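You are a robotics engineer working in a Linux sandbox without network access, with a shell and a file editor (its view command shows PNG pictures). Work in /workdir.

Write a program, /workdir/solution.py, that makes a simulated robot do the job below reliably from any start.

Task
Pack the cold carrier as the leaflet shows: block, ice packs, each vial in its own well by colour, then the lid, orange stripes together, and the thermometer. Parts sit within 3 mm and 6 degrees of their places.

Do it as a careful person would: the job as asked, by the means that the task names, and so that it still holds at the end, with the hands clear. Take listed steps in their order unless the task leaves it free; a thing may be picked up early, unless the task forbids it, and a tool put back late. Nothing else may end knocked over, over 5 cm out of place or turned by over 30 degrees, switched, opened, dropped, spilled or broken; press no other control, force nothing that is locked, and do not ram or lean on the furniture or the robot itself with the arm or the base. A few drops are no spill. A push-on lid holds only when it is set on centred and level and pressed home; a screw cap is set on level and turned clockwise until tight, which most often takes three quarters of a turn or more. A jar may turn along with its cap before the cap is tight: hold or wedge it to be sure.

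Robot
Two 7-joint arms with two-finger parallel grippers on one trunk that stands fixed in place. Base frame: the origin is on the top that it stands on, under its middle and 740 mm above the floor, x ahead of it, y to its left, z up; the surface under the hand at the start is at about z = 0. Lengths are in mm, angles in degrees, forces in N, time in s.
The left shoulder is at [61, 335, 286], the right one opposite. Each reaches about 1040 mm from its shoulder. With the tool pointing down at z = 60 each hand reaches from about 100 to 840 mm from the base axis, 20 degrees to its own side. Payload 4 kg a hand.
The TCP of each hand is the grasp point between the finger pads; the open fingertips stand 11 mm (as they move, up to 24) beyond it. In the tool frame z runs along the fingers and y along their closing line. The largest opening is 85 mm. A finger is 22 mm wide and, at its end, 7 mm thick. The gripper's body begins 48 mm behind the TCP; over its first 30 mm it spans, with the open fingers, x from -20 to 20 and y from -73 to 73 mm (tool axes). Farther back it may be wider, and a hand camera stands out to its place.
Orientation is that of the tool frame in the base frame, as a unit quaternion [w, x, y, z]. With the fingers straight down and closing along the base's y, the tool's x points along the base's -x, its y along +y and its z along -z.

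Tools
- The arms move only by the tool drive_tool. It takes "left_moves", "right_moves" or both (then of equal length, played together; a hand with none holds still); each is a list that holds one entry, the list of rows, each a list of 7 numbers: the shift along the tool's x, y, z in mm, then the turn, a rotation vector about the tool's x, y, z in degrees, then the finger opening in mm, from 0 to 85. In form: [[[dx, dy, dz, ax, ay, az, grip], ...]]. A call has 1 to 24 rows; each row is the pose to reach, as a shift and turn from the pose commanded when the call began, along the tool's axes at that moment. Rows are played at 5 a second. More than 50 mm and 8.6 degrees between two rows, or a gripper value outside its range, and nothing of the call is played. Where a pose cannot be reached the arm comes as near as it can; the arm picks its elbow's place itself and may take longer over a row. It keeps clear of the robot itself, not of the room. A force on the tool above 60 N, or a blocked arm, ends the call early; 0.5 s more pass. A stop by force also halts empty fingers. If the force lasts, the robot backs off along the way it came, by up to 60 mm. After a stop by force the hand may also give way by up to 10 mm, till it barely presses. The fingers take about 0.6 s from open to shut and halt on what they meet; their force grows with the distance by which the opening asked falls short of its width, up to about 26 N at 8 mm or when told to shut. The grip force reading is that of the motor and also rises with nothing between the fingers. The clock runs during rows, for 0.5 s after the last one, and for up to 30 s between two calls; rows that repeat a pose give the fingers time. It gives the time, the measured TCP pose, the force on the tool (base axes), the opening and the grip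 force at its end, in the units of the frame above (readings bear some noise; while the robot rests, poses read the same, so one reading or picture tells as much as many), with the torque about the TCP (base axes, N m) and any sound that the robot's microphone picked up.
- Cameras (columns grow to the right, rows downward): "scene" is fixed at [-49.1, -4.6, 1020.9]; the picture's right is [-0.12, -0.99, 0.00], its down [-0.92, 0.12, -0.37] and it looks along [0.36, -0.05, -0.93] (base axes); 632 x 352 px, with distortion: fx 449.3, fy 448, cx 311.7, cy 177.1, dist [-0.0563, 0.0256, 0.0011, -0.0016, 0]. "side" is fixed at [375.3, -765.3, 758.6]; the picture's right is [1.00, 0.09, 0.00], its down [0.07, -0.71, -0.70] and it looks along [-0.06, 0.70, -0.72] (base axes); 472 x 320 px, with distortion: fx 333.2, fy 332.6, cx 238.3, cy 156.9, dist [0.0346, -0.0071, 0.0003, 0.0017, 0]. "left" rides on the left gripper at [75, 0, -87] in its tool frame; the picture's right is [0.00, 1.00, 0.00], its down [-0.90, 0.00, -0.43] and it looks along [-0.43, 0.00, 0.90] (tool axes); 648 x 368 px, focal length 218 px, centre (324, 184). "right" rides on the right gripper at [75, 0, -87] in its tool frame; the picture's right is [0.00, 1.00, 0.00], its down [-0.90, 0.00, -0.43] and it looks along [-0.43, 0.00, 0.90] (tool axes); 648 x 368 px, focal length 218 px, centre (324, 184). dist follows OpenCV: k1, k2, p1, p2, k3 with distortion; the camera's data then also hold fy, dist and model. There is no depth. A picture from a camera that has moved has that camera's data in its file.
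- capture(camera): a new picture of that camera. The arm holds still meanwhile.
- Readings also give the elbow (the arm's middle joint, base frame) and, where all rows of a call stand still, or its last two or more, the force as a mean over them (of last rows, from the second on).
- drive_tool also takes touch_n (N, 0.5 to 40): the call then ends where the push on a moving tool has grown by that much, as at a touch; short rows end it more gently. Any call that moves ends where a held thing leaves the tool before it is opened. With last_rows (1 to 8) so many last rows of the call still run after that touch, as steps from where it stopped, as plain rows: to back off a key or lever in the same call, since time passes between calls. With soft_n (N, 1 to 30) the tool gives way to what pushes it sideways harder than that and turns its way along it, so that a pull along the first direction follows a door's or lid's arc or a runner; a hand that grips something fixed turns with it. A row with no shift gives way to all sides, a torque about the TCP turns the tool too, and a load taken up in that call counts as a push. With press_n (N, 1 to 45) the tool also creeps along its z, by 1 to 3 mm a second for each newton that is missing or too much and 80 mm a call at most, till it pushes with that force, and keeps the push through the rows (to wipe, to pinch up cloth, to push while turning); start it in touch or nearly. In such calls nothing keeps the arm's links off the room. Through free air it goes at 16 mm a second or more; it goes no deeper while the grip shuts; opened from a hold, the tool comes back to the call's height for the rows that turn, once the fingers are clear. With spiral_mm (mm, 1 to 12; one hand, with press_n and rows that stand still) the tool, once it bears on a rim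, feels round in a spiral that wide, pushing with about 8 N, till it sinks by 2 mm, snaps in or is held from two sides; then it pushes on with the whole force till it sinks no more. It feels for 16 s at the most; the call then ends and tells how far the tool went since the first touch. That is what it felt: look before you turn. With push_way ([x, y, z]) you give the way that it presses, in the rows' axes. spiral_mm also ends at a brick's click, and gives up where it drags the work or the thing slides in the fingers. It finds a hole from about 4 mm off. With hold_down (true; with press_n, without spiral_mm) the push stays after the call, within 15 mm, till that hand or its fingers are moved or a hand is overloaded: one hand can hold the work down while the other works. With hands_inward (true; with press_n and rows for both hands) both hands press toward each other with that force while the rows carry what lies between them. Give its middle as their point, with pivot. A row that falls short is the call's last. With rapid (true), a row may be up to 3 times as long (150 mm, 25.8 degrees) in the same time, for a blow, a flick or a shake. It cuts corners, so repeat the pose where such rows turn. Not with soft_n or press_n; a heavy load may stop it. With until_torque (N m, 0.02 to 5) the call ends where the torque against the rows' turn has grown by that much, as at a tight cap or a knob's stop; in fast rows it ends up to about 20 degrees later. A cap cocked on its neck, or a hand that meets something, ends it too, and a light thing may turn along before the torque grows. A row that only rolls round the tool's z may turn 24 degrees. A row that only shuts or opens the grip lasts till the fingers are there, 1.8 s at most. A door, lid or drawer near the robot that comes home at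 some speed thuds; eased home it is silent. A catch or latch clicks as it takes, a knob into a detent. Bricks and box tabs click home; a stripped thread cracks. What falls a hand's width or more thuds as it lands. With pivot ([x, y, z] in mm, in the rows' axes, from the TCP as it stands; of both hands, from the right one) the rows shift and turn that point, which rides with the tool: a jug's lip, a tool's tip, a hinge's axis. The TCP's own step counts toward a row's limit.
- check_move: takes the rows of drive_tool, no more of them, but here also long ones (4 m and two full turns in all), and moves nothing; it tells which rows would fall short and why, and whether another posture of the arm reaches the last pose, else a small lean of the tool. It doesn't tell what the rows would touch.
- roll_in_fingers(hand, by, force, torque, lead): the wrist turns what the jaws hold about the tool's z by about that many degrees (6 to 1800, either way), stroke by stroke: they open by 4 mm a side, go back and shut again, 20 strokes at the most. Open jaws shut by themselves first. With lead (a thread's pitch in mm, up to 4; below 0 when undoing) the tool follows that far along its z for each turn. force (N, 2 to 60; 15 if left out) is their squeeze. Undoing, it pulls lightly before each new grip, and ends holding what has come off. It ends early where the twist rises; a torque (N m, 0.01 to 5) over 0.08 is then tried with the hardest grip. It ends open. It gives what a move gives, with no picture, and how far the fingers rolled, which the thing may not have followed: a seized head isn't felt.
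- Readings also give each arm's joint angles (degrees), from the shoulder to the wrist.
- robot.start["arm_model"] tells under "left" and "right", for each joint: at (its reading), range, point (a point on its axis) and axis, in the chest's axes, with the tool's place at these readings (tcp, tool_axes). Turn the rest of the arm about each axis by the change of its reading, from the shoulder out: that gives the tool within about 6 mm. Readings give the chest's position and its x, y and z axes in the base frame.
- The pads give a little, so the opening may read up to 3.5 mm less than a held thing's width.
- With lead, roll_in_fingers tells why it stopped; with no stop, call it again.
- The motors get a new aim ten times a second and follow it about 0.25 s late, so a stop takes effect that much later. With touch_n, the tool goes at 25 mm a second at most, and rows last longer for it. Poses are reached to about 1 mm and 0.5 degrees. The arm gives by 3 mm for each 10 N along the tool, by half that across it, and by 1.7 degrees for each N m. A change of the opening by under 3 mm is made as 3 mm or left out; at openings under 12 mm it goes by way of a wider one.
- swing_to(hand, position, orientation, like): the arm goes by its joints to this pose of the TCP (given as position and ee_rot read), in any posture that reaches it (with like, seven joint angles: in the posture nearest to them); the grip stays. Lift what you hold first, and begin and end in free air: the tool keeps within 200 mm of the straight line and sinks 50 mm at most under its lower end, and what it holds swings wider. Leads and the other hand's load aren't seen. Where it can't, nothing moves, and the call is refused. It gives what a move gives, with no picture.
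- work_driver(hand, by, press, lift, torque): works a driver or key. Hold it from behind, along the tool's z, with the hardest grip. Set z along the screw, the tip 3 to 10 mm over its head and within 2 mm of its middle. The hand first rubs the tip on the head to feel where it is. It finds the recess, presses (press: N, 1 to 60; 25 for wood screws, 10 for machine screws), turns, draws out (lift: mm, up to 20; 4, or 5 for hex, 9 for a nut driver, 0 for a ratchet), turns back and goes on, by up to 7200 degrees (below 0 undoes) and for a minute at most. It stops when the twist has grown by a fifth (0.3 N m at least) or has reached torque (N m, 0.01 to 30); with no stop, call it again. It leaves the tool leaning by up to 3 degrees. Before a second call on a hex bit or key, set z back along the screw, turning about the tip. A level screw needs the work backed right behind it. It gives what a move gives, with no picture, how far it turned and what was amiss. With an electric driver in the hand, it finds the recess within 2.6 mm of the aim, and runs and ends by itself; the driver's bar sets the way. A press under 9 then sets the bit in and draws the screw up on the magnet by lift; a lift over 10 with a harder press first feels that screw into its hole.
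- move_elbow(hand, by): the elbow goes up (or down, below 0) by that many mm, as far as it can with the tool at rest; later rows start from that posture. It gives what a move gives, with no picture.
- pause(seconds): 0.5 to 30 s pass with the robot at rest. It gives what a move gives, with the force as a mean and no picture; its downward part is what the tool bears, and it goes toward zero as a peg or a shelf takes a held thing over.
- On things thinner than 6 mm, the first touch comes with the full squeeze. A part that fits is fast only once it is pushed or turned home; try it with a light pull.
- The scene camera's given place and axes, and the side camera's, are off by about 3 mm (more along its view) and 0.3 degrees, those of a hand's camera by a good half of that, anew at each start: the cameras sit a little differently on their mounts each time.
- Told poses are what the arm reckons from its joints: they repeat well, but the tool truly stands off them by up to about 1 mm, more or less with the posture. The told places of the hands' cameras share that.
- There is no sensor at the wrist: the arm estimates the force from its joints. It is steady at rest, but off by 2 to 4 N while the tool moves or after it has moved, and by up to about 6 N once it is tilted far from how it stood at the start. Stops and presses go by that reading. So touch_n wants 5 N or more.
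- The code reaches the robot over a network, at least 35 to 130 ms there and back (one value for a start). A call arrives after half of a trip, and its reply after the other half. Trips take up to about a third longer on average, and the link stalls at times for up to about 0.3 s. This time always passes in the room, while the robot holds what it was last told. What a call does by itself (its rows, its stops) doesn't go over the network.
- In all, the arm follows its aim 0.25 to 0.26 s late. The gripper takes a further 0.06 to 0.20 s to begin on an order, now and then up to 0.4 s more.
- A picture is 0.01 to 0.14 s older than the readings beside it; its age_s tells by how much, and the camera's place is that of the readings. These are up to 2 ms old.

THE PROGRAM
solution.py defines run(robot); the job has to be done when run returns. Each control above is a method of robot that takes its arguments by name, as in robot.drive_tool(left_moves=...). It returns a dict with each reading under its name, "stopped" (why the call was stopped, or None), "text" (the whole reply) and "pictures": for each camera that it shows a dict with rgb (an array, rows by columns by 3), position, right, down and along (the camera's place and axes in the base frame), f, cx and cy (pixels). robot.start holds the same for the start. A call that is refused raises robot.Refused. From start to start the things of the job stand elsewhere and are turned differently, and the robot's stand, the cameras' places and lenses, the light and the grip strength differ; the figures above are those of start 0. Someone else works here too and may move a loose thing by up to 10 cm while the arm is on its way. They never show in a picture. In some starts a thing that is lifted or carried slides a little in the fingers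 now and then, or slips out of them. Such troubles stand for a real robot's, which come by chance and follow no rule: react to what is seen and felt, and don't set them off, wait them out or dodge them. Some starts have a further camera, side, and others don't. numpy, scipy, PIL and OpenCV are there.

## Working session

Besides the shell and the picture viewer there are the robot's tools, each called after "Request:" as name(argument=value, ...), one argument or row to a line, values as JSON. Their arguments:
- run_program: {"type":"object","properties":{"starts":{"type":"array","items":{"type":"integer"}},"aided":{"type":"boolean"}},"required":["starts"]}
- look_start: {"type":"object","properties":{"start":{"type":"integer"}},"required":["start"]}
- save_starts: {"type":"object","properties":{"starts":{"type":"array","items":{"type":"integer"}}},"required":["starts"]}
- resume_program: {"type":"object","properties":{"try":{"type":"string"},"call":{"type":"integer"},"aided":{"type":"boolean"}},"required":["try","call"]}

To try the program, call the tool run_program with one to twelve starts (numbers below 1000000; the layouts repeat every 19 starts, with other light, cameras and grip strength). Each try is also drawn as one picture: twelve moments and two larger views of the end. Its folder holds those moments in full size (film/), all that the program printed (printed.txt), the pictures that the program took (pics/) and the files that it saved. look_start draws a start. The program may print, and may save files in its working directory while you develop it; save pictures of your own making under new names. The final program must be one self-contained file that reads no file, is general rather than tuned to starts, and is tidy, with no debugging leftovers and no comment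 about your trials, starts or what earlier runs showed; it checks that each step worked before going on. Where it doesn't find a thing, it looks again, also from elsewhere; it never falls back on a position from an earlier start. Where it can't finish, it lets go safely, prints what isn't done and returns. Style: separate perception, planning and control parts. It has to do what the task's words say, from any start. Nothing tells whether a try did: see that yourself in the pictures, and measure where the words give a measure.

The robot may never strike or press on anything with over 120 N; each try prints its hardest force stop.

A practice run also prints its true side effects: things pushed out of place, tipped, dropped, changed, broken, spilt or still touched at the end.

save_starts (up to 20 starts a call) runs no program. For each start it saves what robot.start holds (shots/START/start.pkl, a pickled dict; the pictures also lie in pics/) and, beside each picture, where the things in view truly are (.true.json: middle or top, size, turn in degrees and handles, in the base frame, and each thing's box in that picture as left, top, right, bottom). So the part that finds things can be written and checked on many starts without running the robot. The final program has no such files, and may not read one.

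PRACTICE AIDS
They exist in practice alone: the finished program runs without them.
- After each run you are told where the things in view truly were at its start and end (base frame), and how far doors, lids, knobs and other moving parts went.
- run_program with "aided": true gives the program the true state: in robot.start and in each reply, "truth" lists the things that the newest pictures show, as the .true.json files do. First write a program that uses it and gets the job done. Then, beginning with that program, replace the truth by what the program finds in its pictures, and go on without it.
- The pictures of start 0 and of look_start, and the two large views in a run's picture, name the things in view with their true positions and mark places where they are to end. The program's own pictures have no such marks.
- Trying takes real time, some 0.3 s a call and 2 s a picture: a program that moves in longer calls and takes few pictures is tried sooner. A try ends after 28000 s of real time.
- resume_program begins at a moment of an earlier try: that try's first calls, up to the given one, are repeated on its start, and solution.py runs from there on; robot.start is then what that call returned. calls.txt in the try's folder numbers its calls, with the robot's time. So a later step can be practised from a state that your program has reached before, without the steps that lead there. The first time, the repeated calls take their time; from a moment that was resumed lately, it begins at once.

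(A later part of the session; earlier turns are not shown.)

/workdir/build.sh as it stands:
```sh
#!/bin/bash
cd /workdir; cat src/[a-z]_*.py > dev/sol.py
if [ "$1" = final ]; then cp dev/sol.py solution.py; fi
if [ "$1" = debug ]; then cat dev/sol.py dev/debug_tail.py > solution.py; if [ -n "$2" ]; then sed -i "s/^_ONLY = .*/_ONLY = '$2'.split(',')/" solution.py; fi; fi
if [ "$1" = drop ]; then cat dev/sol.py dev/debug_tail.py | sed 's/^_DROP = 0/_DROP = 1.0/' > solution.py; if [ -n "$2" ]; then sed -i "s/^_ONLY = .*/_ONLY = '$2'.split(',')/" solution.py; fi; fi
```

Request:
run_program(
  starts=[212,213,217,218,220,221,222,224,225,227],
  aided=true,
)

```text
start 212: the program ran to its end; ended at 410 s after 273 calls; force stops 0; side effects: none; picture: runs/059_start212/film.png
truly, at the start (base frame, mm): cold carrier base middle [324.0, -65.0, 26.0], turned 7.0 degrees; cold block middle [435.0, -230.0, 37.0], turned 78.0 degrees; cold carrier lid middle [440.0, 214.0, 63.0], turned -90.0 degrees; frozen vial middle [362.0, -233.0, 29.0], turned -90.0 degrees; frozen vial middle [362.0, -308.0, 29.0], turned -90.0 degrees; frozen vial middle [362.0, -383.0, 29.0], turned -90.0 degrees; frozen vial middle [297.0, -233.0, 29.0], turned -90.0 degrees; frozen vial middle [297.0, -308.0, 29.0], turned -90.0 degrees; frozen vial middle [344.0, -447.0, 25.0], turned 108.0 degrees; ice pack middle [300.0, 264.0, 37.0], turned -90.0 degrees; ice pack middle [300.0, 164.0, 37.0], turned -90.0 degrees; dial thermometer middle [540.0, -506.0, 24.0], turned 20.0 degrees; vial board middle [387.0, -308.0, 19.0], turned -90.0 degrees; cold carrier leaflet middle [644.0, -50.0, 133.0], turned -90.0 degrees; ice pack board middle [380.0, 214.0, 8.0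], turned -90.0 degrees
truly, at the end (base frame, mm): cold carrier base middle [324.0, -65.0, 26.0], turned 7.0 degrees; cold block middle [324.0, -64.0, 45.0], turned -173.0 degrees; cold carrier lid middle [440.0, 214.0, 63.0], turned -90.0 degrees; frozen vial middle [362.0, -233.0, 29.0], turned -90.0 degrees; frozen vial middle [362.0, -308.0, 29.0], turned -90.0 degrees; frozen vial middle [362.0, -383.0, 29.0], turned -90.0 degrees; frozen vial middle [297.0, -233.0, 29.0], turned -90.0 degrees; frozen vial middle [297.0, -308.0, 29.0], turned -90.0 degrees; frozen vial middle [344.0, -447.0, 25.0], turned 108.0 degrees; ice pack middle [300.0, 264.0, 37.0], turned -90.0 degrees; ice pack middle [300.0, 164.0, 37.0], turned -90.0 degrees; dial thermometer middle [540.0, -506.0, 24.0], turned 20.0 degrees; teal t-shirt middle [404.0, 480.0, 49.0], its own corners (two of the hem, then the upper outer ends) [[413.0, 387.0, 10.0], [385.0, 490.0, 7.0], [534.0, 399.0, 17.0], [344.0, 412.0, 6.0]], the middle of its top edge [436.0, 589.0, 10.0], 12% lying open; laundry basket middle [427.0, 488.0, 43.0], turned 0.0 degrees; vial board middle [387.0, -308.0, 19.0], turned -90.0 degrees
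Trying again: the block has slipped.
The carrier is packed.
calls 273 time 410.1 cpu 108

start 213: the program ran to its end; ended at 257 s after 153 calls; force stops 0; side effects: none; picture: runs/059_start213/film.png
truly, at the start (base frame, mm): cold carrier base middle [325.0, -77.0, 26.0], turned -4.0 degrees; cold block middle [396.0, -228.0, 37.0], turned 110.0 degrees; cold carrier lid middle [399.0, 201.0, 63.0], turned 1.0 degrees; frozen vial middle [297.0, -290.0, 29.0], turned -78.0 degrees; frozen vial middle [313.0, -363.0, 29.0], turned -78.0 degrees; frozen vial middle [328.0, -437.0, 29.0], turned -78.0 degrees; frozen vial middle [233.0, -304.0, 29.0], turned -78.0 degrees; frozen vial middle [249.0, -377.0, 29.0], turned -78.0 degrees; frozen vial middle [193.0, -444.0, 25.0], turned -61.0 degrees; ice pack middle [250.0, 219.0, 37.0], turned -90.0 degrees; ice pack middle [249.0, 119.0, 37.0], turned -90.0 degrees; dial thermometer middle [426.0, -416.0, 28.0], turned -78.0 degrees; cold carrier leaflet middle [594.0, -100.0, 133.0], turned -90.0 degrees; ice pack board middle [330.0, 169.0, 8.0], turned -90.0 degrees; vial board middle [337.0, -358.0, 19.0], turned -78.0 degrees
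truly, at the end (base frame, mm): cold carrier base middle [325.0, -77.0, 26.0], turned -4.0 degrees; cold block middle [326.0, -77.0, 45.0], turned -4.0 degrees; cold carrier lid middle [399.0, 201.0, 63.0], turned 1.0 degrees; frozen vial middle [297.0, -290.0, 29.0], turned -78.0 degrees; frozen vial middle [312.0, -363.0, 29.0], turned -78.0 degrees; frozen vial middle [328.0, -437.0, 29.0], turned -78.0 degrees; frozen vial middle [233.0, -304.0, 29.0], turned -78.0 degrees; frozen vial middle [249.0, -377.0, 29.0], turned -78.0 degrees; frozen vial middle [193.0, -444.0, 25.0], turned -61.0 degrees; ice pack middle [250.0, 219.0, 37.0], turned -90.0 degrees; ice pack middle [249.0, 119.0, 37.0], turned -90.0 degrees; dial thermometer middle [426.0, -416.0, 28.0], turned -78.0 degrees; teal t-shirt middle [354.0, 430.0, 49.0], its own corners (two of the hem, then the upper outer ends) [[363.0, 337.0, 10.0], [335.0, 440.0, 7.0], [484.0, 349.0, 17.0], [294.0, 362.0, 6.0]], the middle of its top edge [386.0, 539.0, 10.0], 12% lying open; laundry basket middle [377.0, 438.0, 43.0], turned 0.0 degrees; vial board middle [337.0, -358.0, 19.0], turned -78.0 degrees
Trying again: the block has slipped.
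The carrier is packed.
calls 153 time 256.5 cpu 78

start 217: the program ran to its end; ended at 300 s after 195 calls; force stops 0; side effects: none; picture: runs/059_start217/film.png
truly, at the start (base frame, mm): cold carrier base middle [357.0, 193.0, 26.0], turned -7.0 degrees; cold block middle [473.0, -27.0, 37.0], turned -26.0 degrees; cold carrier lid middle [445.0, 419.0, 63.0], turned -88.0 degrees; frozen vial middle [360.0, -27.0, 29.0], turned -92.0 degrees; frozen vial middle [357.0, -102.0, 29.0], turned -92.0 degrees; frozen vial middle [375.0, -256.0, 25.0], turned 59.0 degrees; frozen vial middle [295.0, -25.0, 29.0], turned -92.0 degrees; frozen vial middle [292.0, -100.0, 29.0], turned -92.0 degrees; frozen vial middle [203.0, -244.0, 25.0], turned -71.0 degrees; ice pack middle [303.0, 465.0, 37.0], turned -88.0 degrees; ice pack middle [306.0, 365.0, 37.0], turned -88.0 degrees; dial thermometer middle [455.0, -180.0, 28.0], turned -92.0 degrees; ice pack board middle [385.0, 417.0, 8.0], turned -88.0 degrees; teal t-shirt middle [404.0, 680.0, 49.0], its own corners (two of the hem, then the upper outer ends) [[413.0, 587.0, 10.0], [385.0, 690.0, 7.0], [534.0, 599.0, 17.0], [344.0, 612.0, 6.0]], the middle of its top edge [436.0, 789.0, 10.0], 12% lying open; vial board middle [382.0, -103.0, 19.0], turned -92.0 degrees; laundry basket middle [427.0, 688.0, 43.0], turned 0.0 degrees
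truly, at the end (base frame, mm): cold carrier base middle [357.0, 194.0, 26.0], turned -7.0 degrees; cold block middle [357.0, 194.0, 45.0], turned -7.0 degrees; cold carrier lid middle [445.0, 419.0, 63.0], turned -88.0 degrees; frozen vial middle [360.0, -27.0, 29.0], turned -92.0 degrees; frozen vial middle [357.0, -102.0, 29.0], turned -92.0 degrees; frozen vial middle [375.0, -256.0, 25.0], turned 59.0 degrees; frozen vial middle [295.0, -25.0, 29.0], turned -92.0 degrees; frozen vial middle [292.0, -100.0, 29.0], turned -92.0 degrees; frozen vial middle [203.0, -244.0, 25.0], turned -71.0 degrees; ice pack middle [303.0, 465.0, 37.0], turned -88.0 degrees; ice pack middle [306.0, 365.0, 37.0], turned -88.0 degrees; dial thermometer middle [455.0, -180.0, 28.0], turned -92.0 degrees; teal t-shirt middle [404.0, 680.0, 49.0], its own corners (two of the hem, then the upper outer ends) [[413.0, 587.0, 10.0], [385.0, 690.0, 7.0], [534.0, 599.0, 17.0], [344.0, 612.0, 6.0]], the middle of its top edge [436.0, 789.0, 10.0], 12% lying open; laundry basket middle [427.0, 688.0, 43.0], turned 0.0 degrees; ice pack board middle [385.0, 417.0, 8.0], turned -88.0 degrees
Trying again: the block has slipped.
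Trying again: the block has slipped.
The carrier is packed.
calls 195 time 299.8 cpu 96

start 218: the program ran to its end; ended at 158 s after 112 calls; force stops 0; side effects: none; picture: runs/059_start218/film.png
truly, at the start (base frame, mm): cold carrier base middle [189.0, -48.0, 26.0], turned 46.0 degrees; cold block middle [376.0, -215.0, 37.0], turned 12.0 degrees; cold carrier lid middle [367.0, 237.0, 63.0], turned 0.0 degrees; frozen vial middle [262.0, -233.0, 29.0], turned -90.0 degrees; frozen vial middle [262.0, -308.0, 29.0], turned -90.0 degrees; frozen vial middle [262.0, -383.0, 29.0], turned -90.0 degrees; frozen vial middle [197.0, -233.0, 29.0], turned -90.0 degrees; frozen vial middle [139.0, -347.0, 25.0], turned 113.0 degrees; frozen vial middle [225.0, -474.0, 25.0], turned -148.0 degrees; ice pack middle [207.0, 258.0, 37.0], turned -90.0 degrees; ice pack middle [207.0, 158.0, 37.0], turned -90.0 degrees; dial thermometer middle [483.0, -307.0, 24.0], turned 48.0 degrees; cold carrier leaflet middle [544.0, -50.0, 133.0], turned -90.0 degrees; vial board middle [287.0, -308.0, 19.0], turned -90.0 degrees; ice pack board middle [287.0, 208.0, 8.0], turned -90.0 degrees
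truly, at the end (base frame, mm): cold carrier base middle [189.0, -48.0, 26.0], turned 46.0 degrees; cold block middle [188.0, -48.0, 45.0], turned 46.0 degrees; cold carrier lid middle [367.0, 237.0, 63.0], turned 0.0 degrees; frozen vial middle [262.0, -233.0, 29.0], turned -90.0 degrees; frozen vial middle [262.0, -308.0, 29.0], turned -90.0 degrees; frozen vial middle [262.0, -383.0, 29.0], turned -90.0 degrees; frozen vial middle [197.0, -233.0, 29.0], turned -90.0 degrees; frozen vial middle [139.0, -347.0, 25.0], turned 113.0 degrees; frozen vial middle [225.0, -474.0, 25.0], turned -148.0 degrees; ice pack middle [207.0, 258.0, 37.0], turned -90.0 degrees; ice pack middle [207.0, 158.0, 37.0], turned -90.0 degrees; dial thermometer middle [483.0, -307.0, 24.0], turned 48.0 degrees; teal t-shirt middle [304.0, 480.0, 49.0], its own corners (two of the hem, then the upper outer ends) [[313.0, 387.0, 10.0], [285.0, 490.0, 7.0], [434.0, 399.0, 17.0], [244.0, 412.0, 6.0]], the middle of its top edge [336.0, 589.0, 10.0], 12% lying open; laundry basket middle [327.0, 488.0, 43.0], turned 0.0 degrees; vial board middle [287.0, -308.0, 19.0], turned -90.0 degrees
Trying again: the block has slipped.
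The carrier is packed.
calls 112 time 157.5 cpu 73

start 220: the program ran to its end; ended at 262 s after 172 calls; force stops 0; side effects: none; picture: runs/059_start220/film.png
truly, at the start (base frame, mm): cold carrier base middle [373.0, -60.0, 26.0], turned -158.0 degrees; cold block middle [436.0, -237.0, 37.0], turned 85.0 degrees; cold carrier lid middle [422.0, 223.0, 63.0], turned -99.0 degrees; frozen vial middle [362.0, -233.0, 29.0], turned -90.0 degrees; frozen vial middle [362.0, -308.0, 29.0], turned -90.0 degrees; frozen vial middle [373.0, -456.0, 25.0], turned -86.0 degrees; frozen vial middle [297.0, -233.0, 29.0], turned -90.0 degrees; frozen vial middle [238.0, -320.0, 25.0], turned -66.0 degrees; frozen vial middle [297.0, -383.0, 29.0], turned -90.0 degrees; ice pack middle [297.0, 237.0, 37.0], turned -85.0 degrees; ice pack middle [305.0, 137.0, 37.0], turned -85.0 degrees; dial thermometer middle [524.0, -449.0, 16.0], turned -97.0 degrees; ice pack board middle [381.0, 194.0, 8.0], turned -85.0 degrees; vial board middle [387.0, -308.0, 19.0], turned -90.0 degrees; cold carrier leaflet middle [644.0, -50.0, 133.0], turned -90.0 degrees
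truly, at the end (base frame, mm): cold carrier base middle [373.0, -60.0, 26.0], turned -158.0 degrees; cold block middle [373.0, -59.0, 45.0], turned 22.0 degrees; cold carrier lid middle [422.0, 223.0, 63.0], turned -99.0 degrees; frozen vial middle [362.0, -233.0, 29.0], turned -90.0 degrees; frozen vial middle [362.0, -308.0, 29.0], turned -90.0 degrees; frozen vial middle [373.0, -456.0, 25.0], turned -86.0 degrees; frozen vial middle [297.0, -233.0, 29.0], turned -90.0 degrees; frozen vial middle [238.0, -320.0, 25.0], turned -66.0 degrees; frozen vial middle [297.0, -383.0, 29.0], turned -90.0 degrees; ice pack middle [297.0, 237.0, 37.0], turned -85.0 degrees; ice pack middle [305.0, 137.0, 37.0], turned -85.0 degrees; dial thermometer middle [524.0, -449.0, 16.0], turned -97.0 degrees; teal t-shirt middle [404.0, 480.0, 49.0], its own corners (two of the hem, then the upper outer ends) [[413.0, 387.0, 10.0], [385.0, 490.0, 7.0], [534.0, 399.0, 17.0], [344.0, 412.0, 6.0]], the middle of its top edge [436.0, 589.0, 10.0], 12% lying open; laundry basket middle [427.0, 488.0, 43.0], turned 0.0 degrees; vial board middle [387.0, -308.0, 19.0], turned -90.0 degrees
Trying again: the block has slipped.
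The carrier is packed.
calls 172 time 261.6 cpu 93

start 221: the program ran to its end; ended at 144 s after 110 calls; force stops 0; side effects: none; picture: runs/059_start221/film.png
truly, at the start (base frame, mm): cold carrier base middle [428.0, 188.0, 26.0], turned 177.0 degrees; cold block middle [443.0, -26.0, 37.0], turned 15.0 degrees; cold carrier lid middle [526.0, 439.0, 63.0], turned -3.0 degrees; frozen vial middle [362.0, -33.0, 29.0], turned -90.0 degrees; frozen vial middle [362.0, -108.0, 29.0], turned -90.0 degrees; frozen vial middle [350.0, -260.0, 25.0], turned 141.0 degrees; frozen vial middle [297.0, -33.0, 29.0], turned -90.0 degrees; frozen vial middle [297.0, -108.0, 29.0], turned -90.0 degrees; frozen vial middle [297.0, -183.0, 29.0], turned -90.0 degrees; ice pack middle [307.0, 458.0, 37.0], turned -90.0 degrees; ice pack middle [307.0, 358.0, 37.0], turned -90.0 degrees; dial thermometer middle [530.0, -194.0, 19.0], turned -53.0 degrees; vial board middle [387.0, -108.0, 19.0], turned -90.0 degrees; ice pack board middle [387.0, 408.0, 8.0], turned -90.0 degrees; cold carrier leaflet middle [644.0, 150.0, 133.0], turned -90.0 degrees; teal t-shirt middle [404.0, 680.0, 49.0], its own corners (two of the hem, then the upper outer ends) [[413.0, 587.0, 10.0], [385.0, 690.0, 7.0], [534.0, 599.0, 17.0], [344.0, 612.0, 6.0]], the middle of its top edge [436.0, 789.0, 10.0], 12% lying open
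truly, at the end (base frame, mm): cold carrier base middle [428.0, 188.0, 26.0], turned 177.0 degrees; cold block middle [429.0, 188.0, 45.0], turned -3.0 degrees; cold carrier lid middle [526.0, 439.0, 63.0], turned -3.0 degrees; frozen vial middle [362.0, -33.0, 29.0], turned -90.0 degrees; frozen vial middle [362.0, -108.0, 29.0], turned -90.0 degrees; frozen vial middle [350.0, -260.0, 25.0], turned 141.0 degrees; frozen vial middle [297.0, -33.0, 29.0], turned -90.0 degrees; frozen vial middle [297.0, -108.0, 29.0], turned -90.0 degrees; frozen vial middle [297.0, -183.0, 29.0], turned -90.0 degrees; ice pack middle [307.0, 458.0, 37.0], turned -90.0 degrees; ice pack middle [307.0, 358.0, 37.0], turned -90.0 degrees; dial thermometer middle [530.0, -194.0, 19.0], turned -53.0 degrees; teal t-shirt middle [404.0, 680.0, 49.0], its own corners (two of the hem, then the upper outer ends) [[413.0, 587.0, 10.0], [385.0, 690.0, 7.0], [534.0, 599.0, 17.0], [344.0, 612.0, 6.0]], the middle of its top edge [436.0, 789.0, 10.0], 12% lying open; laundry basket middle [427.0, 688.0, 43.0], turned 0.0 degrees; ice pack board middle [387.0, 408.0, 8.0], turned -90.0 degrees
Trying again: the block has slipped.
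The carrier is packed.
calls 110 time 144.1 cpu 74

start 222: the program ran to its end; ended at 147 s after 109 calls; force stops 0; side effects: none; picture: runs/059_start222/film.png
truly, at the start (base frame, mm): cold carrier base middle [335.0, -64.0, 26.0], turned 174.0 degrees; cold block middle [462.0, -268.0, 37.0], turned -90.0 degrees; cold carrier lid middle [441.0, 210.0, 63.0], turned -88.0 degrees; frozen vial middle [362.0, -233.0, 29.0], turned -90.0 degrees; frozen vial middle [362.0, -308.0, 29.0], turned -90.0 degrees; frozen vial middle [356.0, -471.0, 25.0], turned 39.0 degrees; frozen vial middle [297.0, -233.0, 29.0], turned -90.0 degrees; frozen vial middle [297.0, -308.0, 29.0], turned -90.0 degrees; frozen vial middle [177.0, -431.0, 25.0], turned 128.0 degrees; ice pack middle [299.0, 255.0, 37.0], turned -88.0 degrees; ice pack middle [303.0, 155.0, 37.0], turned -88.0 degrees; dial thermometer middle [462.0, -383.0, 28.0], turned -90.0 degrees; cold carrier leaflet middle [644.0, -50.0, 133.0], turned -90.0 degrees; vial board middle [387.0, -308.0, 19.0], turned -90.0 degrees; ice pack board middle [381.0, 208.0, 8.0], turned -88.0 degrees
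truly, at the end (base frame, mm): cold carrier base middle [335.0, -64.0, 26.0], turned 174.0 degrees; cold block middle [336.0, -64.0, 45.0], turned -6.0 degrees; cold carrier lid middle [441.0, 210.0, 63.0], turned -88.0 degrees; frozen vial middle [362.0, -233.0, 29.0], turned -90.0 degrees; frozen vial middle [362.0, -308.0, 29.0], turned -90.0 degrees; frozen vial middle [356.0, -471.0, 25.0], turned 39.0 degrees; frozen vial middle [297.0, -233.0, 29.0], turned -90.0 degrees; frozen vial middle [297.0, -308.0, 29.0], turned -90.0 degrees; frozen vial middle [177.0, -431.0, 25.0], turned 128.0 degrees; ice pack middle [299.0, 255.0, 37.0], turned -88.0 degrees; ice pack middle [303.0, 155.0, 37.0], turned -88.0 degrees; dial thermometer middle [462.0, -383.0, 28.0], turned -90.0 degrees; teal t-shirt middle [404.0, 480.0, 49.0], its own corners (two of the hem, then the upper outer ends) [[413.0, 387.0, 10.0], [385.0, 490.0, 7.0], [534.0, 399.0, 17.0], [344.0, 412.0, 6.0]], the middle of its top edge [436.0, 589.0, 10.0], 12% lying open; laundry basket middle [427.0, 488.0, 43.0], turned 0.0 degrees; vial board middle [387.0, -308.0, 19.0], turned -90.0 degrees
Trying again: the block has slipped.
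While putting things right, the block has slipped.
The carrier is packed.
calls 109 time 146.9 cpu 60

start 224: the program ran to its end; ended at 364 s after 257 calls; force stops 0; side effects: none; picture: runs/059_start224/film.png
truly, at the start (base frame, mm): cold carrier base middle [359.0, -86.0, 26.0], turned -2.0 degrees; cold block middle [462.0, -268.0, 37.0], turned -90.0 degrees; cold carrier lid middle [447.0, 208.0, 63.0], turned -90.0 degrees; frozen vial middle [362.0, -233.0, 29.0], turned -90.0 degrees; frozen vial middle [362.0, -308.0, 29.0], turned -90.0 degrees; frozen vial middle [362.0, -383.0, 29.0], turned -90.0 degrees; frozen vial middle [297.0, -233.0, 29.0], turned -90.0 degrees; frozen vial middle [297.0, -308.0, 29.0], turned -90.0 degrees; frozen vial middle [362.0, -467.0, 25.0], turned 2.0 degrees; ice pack middle [307.0, 258.0, 37.0], turned -90.0 degrees; ice pack middle [307.0, 158.0, 37.0], turned -90.0 degrees; dial thermometer middle [462.0, -383.0, 28.0], turned -90.0 degrees; vial board middle [387.0, -308.0, 19.0], turned -90.0 degrees; ice pack board middle [387.0, 208.0, 8.0], turned -90.0 degrees; cold carrier leaflet middle [643.0, -63.0, 133.0], turned -89.0 degrees
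truly, at the end (base frame, mm): cold carrier base middle [359.0, -86.0, 26.0], turned -2.0 degrees; cold block middle [358.0, -86.0, 45.0], turned -2.0 degrees; cold carrier lid middle [447.0, 208.0, 63.0], turned -90.0 degrees; frozen vial middle [362.0, -233.0, 29.0], turned -90.0 degrees; frozen vial middle [362.0, -308.0, 29.0], turned -90.0 degrees; frozen vial middle [362.0, -383.0, 29.0], turned -90.0 degrees; frozen vial middle [297.0, -233.0, 29.0], turned -90.0 degrees; frozen vial middle [297.0, -308.0, 29.0], turned -90.0 degrees; frozen vial middle [362.0, -467.0, 25.0], turned 2.0 degrees; ice pack middle [307.0, 258.0, 37.0], turned -90.0 degrees; ice pack middle [307.0, 158.0, 37.0], turned -90.0 degrees; dial thermometer middle [462.0, -383.0, 28.0], turned -90.0 degrees; teal t-shirt middle [404.0, 480.0, 49.0], its own corners (two of the hem, then the upper outer ends) [[413.0, 387.0, 10.0], [385.0, 490.0, 7.0], [534.0, 399.0, 17.0], [344.0, 412.0, 6.0]], the middle of its top edge [436.0, 589.0, 10.0], 12% lying open; laundry basket middle [427.0, 488.0, 43.0], turned 0.0 degrees; vial board middle [387.0, -308.0, 19.0], turned -90.0 degrees
Trying again: the block has slipped.
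The carrier is packed.
calls 257 time 363.8 cpu 92

start 225: the program ran to its end; ended at 151 s after 113 calls; force stops 0; side effects: none; picture: runs/059_start225/film.png
truly, at the start (base frame, mm): cold carrier base middle [395.0, -67.0, 26.0], turned -4.0 degrees; cold block middle [468.0, -281.0, 37.0], turned -76.0 degrees; cold carrier lid middle [447.0, 208.0, 63.0], turned -90.0 degrees; frozen vial middle [353.0, -227.0, 29.0], turned -90.0 degrees; frozen vial middle [353.0, -302.0, 29.0], turned -90.0 degrees; frozen vial middle [353.0, -377.0, 29.0], turned -90.0 degrees; frozen vial middle [288.0, -227.0, 29.0], turned -90.0 degrees; frozen vial middle [288.0, -302.0, 29.0], turned -90.0 degrees; frozen vial middle [330.0, -447.0, 25.0], turned 141.0 degrees; ice pack middle [307.0, 258.0, 37.0], turned -90.0 degrees; ice pack middle [307.0, 158.0, 37.0], turned -90.0 degrees; dial thermometer middle [567.0, -433.0, 24.0], turned 55.0 degrees; vial board middle [378.0, -302.0, 19.0], turned -90.0 degrees; ice pack board middle [387.0, 208.0, 8.0], turned -90.0 degrees; cold carrier leaflet middle [644.0, -50.0, 133.0], turned -90.0 degrees
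truly, at the end (base frame, mm): cold carrier base middle [395.0, -67.0, 26.0], turned -4.0 degrees; cold block middle [396.0, -67.0, 45.0], turned -4.0 degrees; cold carrier lid middle [447.0, 208.0, 63.0], turned -90.0 degrees; frozen vial middle [353.0, -227.0, 29.0], turned -90.0 degrees; frozen vial middle [353.0, -302.0, 29.0], turned -90.0 degrees; frozen vial middle [353.0, -377.0, 29.0], turned -90.0 degrees; frozen vial middle [288.0, -227.0, 29.0], turned -90.0 degrees; frozen vial middle [288.0, -302.0, 29.0], turned -90.0 degrees; frozen vial middle [330.0, -447.0, 25.0], turned 141.0 degrees; ice pack middle [307.0, 258.0, 37.0], turned -90.0 degrees; ice pack middle [307.0, 158.0, 37.0], turned -90.0 degrees; dial thermometer middle [567.0, -433.0, 24.0], turned 55.0 degrees; teal t-shirt middle [404.0, 480.0, 49.0], its own corners (two of the hem, then the upper outer ends) [[413.0, 387.0, 10.0], [385.0, 490.0, 7.0], [534.0, 399.0, 17.0], [344.0, 412.0, 6.0]], the middle of its top edge [436.0, 589.0, 10.0], 12% lying open; laundry basket middle [427.0, 488.0, 43.0], turned 0.0 degrees; vial board middle [378.0, -302.0, 19.0], turned -90.0 degrees
Trying again: the block has slipped.
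The carrier is packed.
calls 113 time 151.3 cpu 60

start 227: the program ran to its end; ended at 152 s after 110 calls; force stops 0; side effects: none; picture: runs/059_start227/film.png
truly, at the start (base frame, mm): cold carrier base middle [328.0, 190.0, 26.0], turned -175.0 degrees; cold block middle [436.0, 20.0, 37.0], turned 97.0 degrees; cold carrier lid middle [447.0, 408.0, 63.0], turned -90.0 degrees; frozen vial middle [362.0, -33.0, 29.0], turned -90.0 degrees; frozen vial middle [362.0, -108.0, 29.0], turned -90.0 degrees; frozen vial middle [362.0, -183.0, 29.0], turned -90.0 degrees; frozen vial middle [297.0, -33.0, 29.0], turned -90.0 degrees; frozen vial middle [297.0, -108.0, 29.0], turned -90.0 degrees; frozen vial middle [297.0, -183.0, 29.0], turned -90.0 degrees; ice pack middle [307.0, 458.0, 37.0], turned -90.0 degrees; ice pack middle [307.0, 358.0, 37.0], turned -90.0 degrees; dial thermometer middle [606.0, -153.0, 24.0], turned -62.0 degrees; vial board middle [387.0, -108.0, 19.0], turned -90.0 degrees; teal t-shirt middle [404.0, 680.0, 49.0], its own corners (two of the hem, then the upper outer ends) [[413.0, 587.0, 10.0], [385.0, 690.0, 7.0], [534.0, 599.0, 17.0], [344.0, 612.0, 6.0]], the middle of its top edge [436.0, 789.0, 10.0], 12% lying open; laundry basket middle [427.0, 688.0, 43.0], turned 0.0 degrees; cold carrier leaflet middle [644.0, 150.0, 133.0], turned -90.0 degrees
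truly, at the end (base frame, mm): cold carrier base middle [328.0, 190.0, 26.0], turned -175.0 degrees; cold block middle [327.0, 190.0, 45.0], turned -175.0 degrees; cold carrier lid middle [447.0, 408.0, 63.0], turned -90.0 degrees; frozen vial middle [362.0, -33.0, 29.0], turned -90.0 degrees; frozen vial middle [362.0, -108.0, 29.0], turned -90.0 degrees; frozen vial middle [362.0, -183.0, 29.0], turned -90.0 degrees; frozen vial middle [297.0, -33.0, 29.0], turned -90.0 degrees; frozen vial middle [297.0, -108.0, 29.0], turned -90.0 degrees; frozen vial middle [297.0, -183.0, 29.0], turned -90.0 degrees; ice pack middle [307.0, 458.0, 37.0], turned -90.0 degrees; ice pack middle [307.0, 358.0, 37.0], turned -90.0 degrees; dial thermometer middle [606.0, -153.0, 24.0], turned -62.0 degrees; teal t-shirt middle [404.0, 680.0, 49.0], its own corners (two of the hem, then the upper outer ends) [[413.0, 587.0, 10.0], [385.0, 690.0, 7.0], [534.0, 599.0, 17.0], [344.0, 612.0, 6.0]], the middle of its top edge [436.0, 789.0, 10.0], 12% lying open; laundry basket middle [427.0, 688.0, 43.0], turned 0.0 degrees; ice pack board middle [387.0, 408.0, 8.0], turned -90.0 degrees
Trying again: the block has slipped.
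The carrier is packed.
calls 110 time 152.4 cpu 68
```

```bash
cd /workdir; ./build.sh final; for n in 212 213 217 218 220 221 222 224 225 227; do echo "--- $n"; sed -n '/FORCED DROP/,$p' runs/059_start$n/log.txt | grep -E "FORCED|block (ok|NOT)|== (pick|squeeze|push|set_down|insert)|MISHAP" | cut -c1-150 | sed 's/hint [0-9.]* //; s/ [0-9.]*s$//' | grep -v "== set_down" ; done
```

```text
--- 212
## FORCED DROP [ -1. -10.  62.] 1
!! MISHAP the block has slipped
find[17] block ok 0.68/0.23 [324.7,-66.9,59.1 t41.1 y6.6] err(0.7,1.1,1.1) true t41 y7.0 
find[18] block ok 0.67/0.28 [325.0,-66.9,59.3 t41.0 y6.8] err(1.0,1.1,1.3) true t41 y7.0 
== squeeze right block c2 pick(325.0,-66.9,70.1 l0 y-173) place(325.0,-66.9,70.1 l0 y-173) o80/80
find[20] block ok 0.65/0.00 [324.9,-67.1,59.0 t41.7 y6.7] err(0.9,0.9,1.0) true t41 y7.0 
find[21] block ok 0.65/0.24 [324.9,-67.1,59.0 t41.7 y6.7] err(0.9,0.9,1.0) true t41 y7.0 
find[22] block ok 0.65/0.40 [325.0,-67.9,58.9 t42.3 y6.4] err(1.0,0.1,0.9) true t41 y7.0 
== squeeze left block c9 pick(325.0,-67.9,70.1 l0 y-174) place(325.0,-67.9,70.1 l0 y-174) o80/80
find[24] block ok 0.65/0.00 [324.9,-68.0,58.7 t42.2 y6.5] err(0.9,-0.0,0.7) true t41 y7.0 
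find[25] block ok 0.65/0.25 [324.9,-68.0,58.7 t42.2 y6.5] err(0.9,-0.0,0.7) true t41 y7.0 
find[26] block ok 0.63/0.33 [324.0,-68.4,59.2 t41.9 y6.7] err(0.0,-0.4,1.2) true t41 y7.0 
== squeeze left block c11 pick(324.0,-68.4,70.1 l0 y7) place(324.0,-68.4,70.1 l0 y7) o80/80
find[28] block ok 0.61/0.00 [323.8,-68.8,59.3 t42.8 y6.6] err(-0.2,-0.8,1.3) true t42 y7.0 
find[29] block ok 0.61/0.31 [323.8,-68.8,59.3 t42.8 y6.6] err(-0.2,-0.8,1.3) true t42 y7.0 
find[30] block ok 0.68/0.28 [324.0,-67.8,59.3 t42.1 y6.7] err(0.0,0.2,1.3) true t42 y7.0 
== squeeze right block c24 pick(324.0,-67.8,70.1 l0 y7) place(324.0,-67.8,70.1 l0 y7) o80/80
find[32] block NOT FOUND 0.05/0.00 [324.1,-67.8,61.0 t137.3 y7.3] err(-0.9,0.2,4.0) true t62 y7.0 
find[33] block ok 0.47/0.40 [324.5,-67.5,58.0 t62.8 y-173.4] err(-0.5,0.5,1.0) true t62 y7.0 
find[34] block ok 0.49/0.47 [325.6,-67.3,57.7 t62.9 y-173.4] err(0.6,0.7,0.7) true t62 y7.0 
== squeeze right block c41 pick(325.6,-67.3,70.1 l0 y-173) place(325.6,-67.3,70.1 l0 y-173) o80/80
find[36] block NOT FOUND 0.14/0.00 [327.1,-67.6,58.3 t117.6 y-174.1] err(2.1,1.4,7.3) true t90 y6.0 
find[37] block ok 0.64/0.42 [325.0,-68.3,51.0 t90.0 y6.0] err(-0.0,0.7,0.0) true t90 y6.0 
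find[38] block ok 0.67/0.43 [325.7,-69.3,51.0 t90.0 y6.1] err(0.7,-0.3,0.0) true t90 y6.0 
== pick left block c621 pick(335.0,-67.8,76.4 l45 y-174) place(440.5,-234.6,73.1 l45 y90) o64/56
find[39] block ok 0.56/0.23 [440.7,-260.3,63.8 t90.0 y122.8] err(0.7,-0.3,-1.2) true t90 y173.0 
== pick left block c628 pick(440.9,-234.9,73.2 l45 y88) place(414.6,-260.5,73.1 l45 y180) o64/56
find[40] block ok 0.55/0.28 [440.6,-260.0,63.8 t90.1 y108.0] err(0.6,-0.0,-1.2) true t90 y148.0 
== pick right block c272 pick(440.4,-242.8,108.5 l45 y-90) place(440.0,-215.3,53.9 l45 y90) o76/68
find[41] block ok 0.74/0.46 [440.6,-259.6,37.6 t0.0 y89.9] err(0.6,-0.6,0.6) true t0 y90.0 
== pick right block c82 pick(440.6,-259.6,65.8 l0 y90) place(324.2,-64.4,74.1 l0 y7) o76/68
== insert right block
find[45] block ok 0.85/0.00 [324.9,-64.1,46.3 t0.0 y-173.1] err(0.9,-0.1,1.3) true t0 y-173.0 
--- 213
## FORCED DROP [ 1. 19. 56.] 1
!! MISHAP the block has slipped
find[17] block ok 0.58/0.39 [326.0,-79.5,49.9 t90.0 y-3.3] err(-0.0,0.5,-1.1) true t90 y176.0 
find[18] block ok 0.63/0.41 [325.3,-79.5,49.9 t90.0 y-3.8] err(-0.7,0.5,-1.1) true t90 y176.0 
== pick left block c658 pick(334.7,-79.6,75.3 l45 y176) place(398.3,-302.4,72.8 l45 y45) o64/56
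find[19] block ok 0.63/0.25 [380.4,-320.5,63.4 t89.9 y-31.0] err(-0.6,0.5,-1.6) true t90 y1.0 
== pick left block c334 pick(368.4,-308.3,108.1 l45 y-45) place(380.0,-275.3,53.5 l45 y90) o76/68
find[20] block ok 0.57/0.36 [380.8,-318.8,37.2 t0.0 y90.7] err(0.8,0.2,0.2) true t0 y-90.0 
== pick right block c33 pick(380.8,-318.8,65.5 l0 y-89) place(324.8,-76.1,73.0 l0 y176) o76/68
== insert right block
find[24] block ok 0.71/0.00 [324.9,-76.5,46.2 t0.0 y176.2] err(-1.1,0.5,1.2) true t0 y-4.0 
--- 217
## FORCED DROP [  0. -23.  61.] -1
!! MISHAP the block has slipped
find[17] block ok 0.69/0.24 [357.6,190.0,58.9 t44.4 y-7.0] err(1.6,1.0,0.9) true t46 y-7.0 
find[18] block ok 0.71/0.31 [357.5,189.6,59.1 t44.8 y-7.3] err(1.5,0.6,1.1) true t46 y-7.0 
== squeeze left block c8 pick(357.5,189.6,70.1 l0 y173) place(357.5,189.6,70.1 l0 y173) o80/80
find[20] block ok 0.36/0.00 [356.9,190.9,59.3 t133.8 y-7.4] err(-1.1,-7.1,8.3) true t90 y-7.0 DOUBT 
find[21] block ok 0.67/0.49 [358.3,199.1,50.5 t90.0 y172.5] err(0.3,1.1,-0.5) true t90 y-7.0 
find[22] block ok 0.70/0.40 [358.4,198.9,50.5 t90.0 y172.7] err(0.4,0.9,-0.5) true t90 y-7.0 
== pick left block c556 pick(367.6,197.2,75.8 l45 y173) place(414.6,-60.5,71.8 l45 y180) o64/56
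find[23] block ok 0.54/0.28 [440.7,-60.2,62.5 t90.0 y-17.9] err(-0.3,-0.2,-2.5) true t90 y158.0 
== pick left block c249 pick(440.5,-43.0,107.2 l45 y-90) place(471.6,-28.4,52.6 l45 y45) o76/68
!! MISHAP the block has slipped
find[24] block ok 0.47/0.22 [453.0,-47.1,62.4 t90.0 y150.4] err(1.0,-0.1,-2.6) true t90 y129.0 
find[25] block ok 0.45/0.21 [453.1,-46.8,62.5 t90.1 y-53.5] err(1.1,0.2,-2.5) true t90 y129.0 
== pick left block c248 pick(451.0,-29.7,107.1 l45 y-83) place(471.6,-28.4,52.6 l45 y45) o76/68
find[26] block ok 0.58/0.37 [437.4,-63.5,37.9 t0.0 y-134.6] err(0.4,0.5,0.9) true t0 y45.0 
== pick right block c33 pick(437.4,-63.5,66.1 l0 y-135) place(357.9,194.1,73.7 l0 y173) o76/68
== insert right block
find[30] block ok 0.82/0.00 [357.5,193.7,46.0 t0.0 y173.0] err(0.5,-0.3,1.0) true t0 y-7.0 
--- 218
## FORCED DROP [ 24. -11.  60.] 12
!! MISHAP the block has slipped
find[17] block ok 0.79/0.47 [214.7,-37.7,74.0 t0.0 y33.7] err(-0.3,0.3,1.0) true t0 y34.0 
find[18] block ok 0.82/0.49 [215.1,-37.6,74.5 t0.0 y33.7] err(0.1,0.4,1.5) true t0 y34.0 
== pick right block c23 pick(215.0,-37.6,102.8 l0 y-146) place(188.6,-47.2,74.1 l0 y-134) o76/68
== insert right block
find[22] block ok 0.82/0.00 [188.3,-47.6,46.1 t0.0 y45.5] err(0.3,0.4,1.1) true t0 y46.0 
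--- 220
## FORCED DROP [ -0. -17.  52.] 0
!! MISHAP the block has slipped
find[17] block ok 0.68/0.40 [371.6,-56.9,59.0 t40.9 y-157.7] err(0.6,0.1,1.0) true t42 y22.0 
find[18] block ok 0.62/0.32 [372.2,-56.8,59.7 t41.8 y-157.6] err(1.2,0.2,1.7) true t42 y22.0 
== squeeze right block c1 pick(372.2,-56.8,70.1 l0 y-158) place(372.2,-56.8,70.1 l0 y-158) o80/80
find[20] block NOT FOUND 0.26/0.00 [373.8,-56.1,63.4 t140.1 y-158.0] err(1.8,-1.1,12.4) true t90 y22.0 
find[21] block ok 0.70/0.42 [371.0,-55.2,50.5 t90.0 y22.5] err(-1.0,-0.2,-0.5) true t90 y22.0 
find[22] block ok 0.64/0.44 [372.5,-55.9,50.5 t90.0 y22.7] err(0.5,-0.9,-0.5) true t90 y22.0 
== pick left block c587 pick(381.0,-51.8,75.9 l45 y-157) place(440.5,-234.6,73.0 l45 y90) o64/56
find[23] block ok 0.54/0.32 [442.8,-260.7,63.7 t90.0 y-45.7] err(2.8,-0.7,-1.3) true t90 y172.0 
== pick left block c278 pick(425.6,-260.7,108.4 l45 y0) place(440.0,-215.3,53.8 l45 y90) o76/68
find[24] block ok 0.67/0.39 [438.7,-259.1,37.5 t0.0 y90.0] err(-0.3,-0.1,0.5) true t0 y90.0 
== pick right block c55 pick(438.7,-259.1,65.8 l0 y-90) place(373.2,-59.6,73.6 l0 y-158) o76/68
== insert right block
find[28] block ok 0.84/0.00 [373.6,-59.0,46.4 t0.0 y22.1] err(0.6,-0.0,1.4) true t0 y22.0 
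--- 221
## FORCED DROP [-21.   1.  67.] -7
!! MISHAP the block has slipped
find[17] block ok 0.78/0.43 [449.7,185.2,73.0 t0.0 y4.5] err(-0.3,-0.8,0.0) true t0 y5.0 
find[18] block ok 0.78/0.49 [449.7,185.4,73.2 t0.0 y4.5] err(-0.3,-0.6,0.2) true t0 y5.0 
== pick left block c14 pick(449.7,185.4,101.5 l0 y-175) place(428.6,188.0,73.8 l0 y176) o76/68
== insert left block
find[22] block ok 0.82/0.00 [428.3,187.5,45.6 t0.0 y-3.4] err(-0.7,-0.5,0.6) true t0 y-3.0 
--- 222
--- 224
## FORCED DROP [-0. 11. 69.] 0
!! MISHAP the block has slipped
find[17] block ok 0.69/0.34 [358.8,-84.0,58.8 t38.0 y-2.0] err(0.8,1.0,0.8) true t38 y-2.0 
find[18] block ok 0.72/0.34 [359.2,-84.4,59.5 t37.8 y-2.3] err(1.2,0.6,1.5) true t38 y-2.0 
== squeeze right block c2 pick(359.2,-84.4,70.1 l0 y178) place(359.2,-84.4,70.1 l0 y178) o80/80
find[20] block ok 0.72/0.00 [359.2,-83.7,58.7 t39.2 y-2.2] err(1.2,0.3,0.7) true t39 y-2.0 
find[21] block ok 0.72/0.33 [359.2,-83.7,58.7 t39.2 y-2.2] err(1.2,0.3,0.7) true t39 y-2.0 
find[22] block ok 0.62/0.34 [359.9,-84.1,59.0 t38.6 y-2.4] err(1.9,-0.1,1.0) true t39 y-2.0 
== squeeze left block c9 pick(359.9,-84.1,70.1 l0 y178) place(359.9,-84.1,70.1 l0 y178) o80/80
find[24] block ok 0.60/0.00 [359.5,-83.7,58.3 t39.8 y-2.4] err(1.5,0.3,0.3) true t41 y-2.0 
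find[25] block ok 0.60/0.32 [359.5,-83.7,58.3 t39.8 y-2.4] err(1.5,0.3,0.3) true t41 y-2.0 
find[26] block ok 0.63/0.42 [358.8,-84.0,58.6 t39.9 y-2.3] err(0.8,-0.0,0.6) true t41 y-2.0 
== squeeze left block c16 pick(358.8,-84.0,70.1 l0 y-2) place(358.8,-84.0,70.1 l0 y-2) o80/80
find[28] block ok 0.64/0.00 [358.7,-83.4,58.1 t41.1 y-2.2] err(0.7,-0.4,0.1) true t42 y-2.0 
find[29] block ok 0.64/0.37 [358.7,-83.4,58.1 t41.1 y-2.2] err(0.7,-0.4,0.1) true t42 y-2.0 
find[30] block ok 0.66/0.29 [358.2,-83.0,57.8 t41.3 y-2.5] err(0.2,0.0,-0.2) true t42 y-2.0 
== squeeze right block c20 pick(358.2,-83.0,70.1 l0 y-2) place(358.2,-83.0,70.1 l0 y-2) o80/80
find[32] block NOT FOUND 0.08/0.00 [359.6,-83.8,54.7 t135.5 y-1.9] err(0.6,-2.8,3.7) true t90 y-2.0 
find[33] block ok 0.60/0.54 [359.9,-81.4,49.9 t90.0 y177.5] err(0.9,-0.4,-1.1) true t90 y-2.0 
find[34] block ok 0.59/0.45 [360.0,-82.1,50.0 t90.0 y177.8] err(1.0,-1.1,-1.0) true t90 y-2.0 
== pick left block c632 pick(350.7,-81.2,75.4 l45 y-2) place(414.6,-260.5,72.2 l45 y180) o64/56
find[35] block ok 0.59/0.18 [439.9,-260.6,62.8 t90.0 y27.9] err(0.9,-0.6,-2.2) true t90 y-32.0 
== pick right block c255 pick(439.9,-243.4,107.5 l45 y-90) place(440.0,-215.3,52.9 l45 y90) o76/68
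find[36] block ok 0.75/0.44 [440.8,-259.0,37.0 t0.0 y89.8] err(-0.2,-0.0,-0.0) true t0 y-90.0 
== pick right block c57 pick(440.8,-259.0,65.3 l0 y90) place(359.0,-86.2,73.1 l0 y178) o76/68
== insert right block
find[41] block ok 0.83/0.00 [359.4,-86.5,45.9 t0.0 y177.4] err(1.4,-0.5,0.9) true t0 y-2.0 
--- 225
## FORCED DROP [ 8. 13. 70.] 11
!! MISHAP the block has slipped
find[17] block ok 0.77/0.47 [404.6,-55.3,74.0 t0.0 y-14.7] err(-0.4,-0.3,1.0) true t0 y-15.0 
find[18] block ok 0.78/0.46 [404.9,-55.8,74.5 t0.0 y-14.9] err(-0.1,-0.8,1.5) true t0 y-15.0 
== pick right block c17 pick(404.9,-55.8,102.7 l0 y165) place(395.3,-66.9,73.5 l0 y176) o76/68
== insert right block
find[22] block ok 0.84/0.00 [395.6,-66.8,46.5 t0.0 y-4.5] err(-0.4,0.2,1.5) true t0 y-4.0 
--- 227
## FORCED DROP [13.  4. 57.] 7
!! MISHAP the block has slipped
find[17] block ok 0.62/0.32 [322.8,197.1,71.2 t38.4 y173.5] err(-0.2,-0.9,0.2) true t39 y173.0 
find[18] block ok 0.58/0.24 [323.3,197.3,71.5 t40.0 y173.2] err(0.3,-0.7,0.5) true t39 y173.0 
== pick left block c72 pick(334.7,214.4,94.2 l45 y167) place(330.2,190.1,75.7 l10 y-175) o76/68
== insert left block
find[22] block ok 0.80/0.00 [327.5,189.7,45.2 t0.0 y-175.5] err(0.5,-0.3,0.2) true t0 y-175.0 
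```

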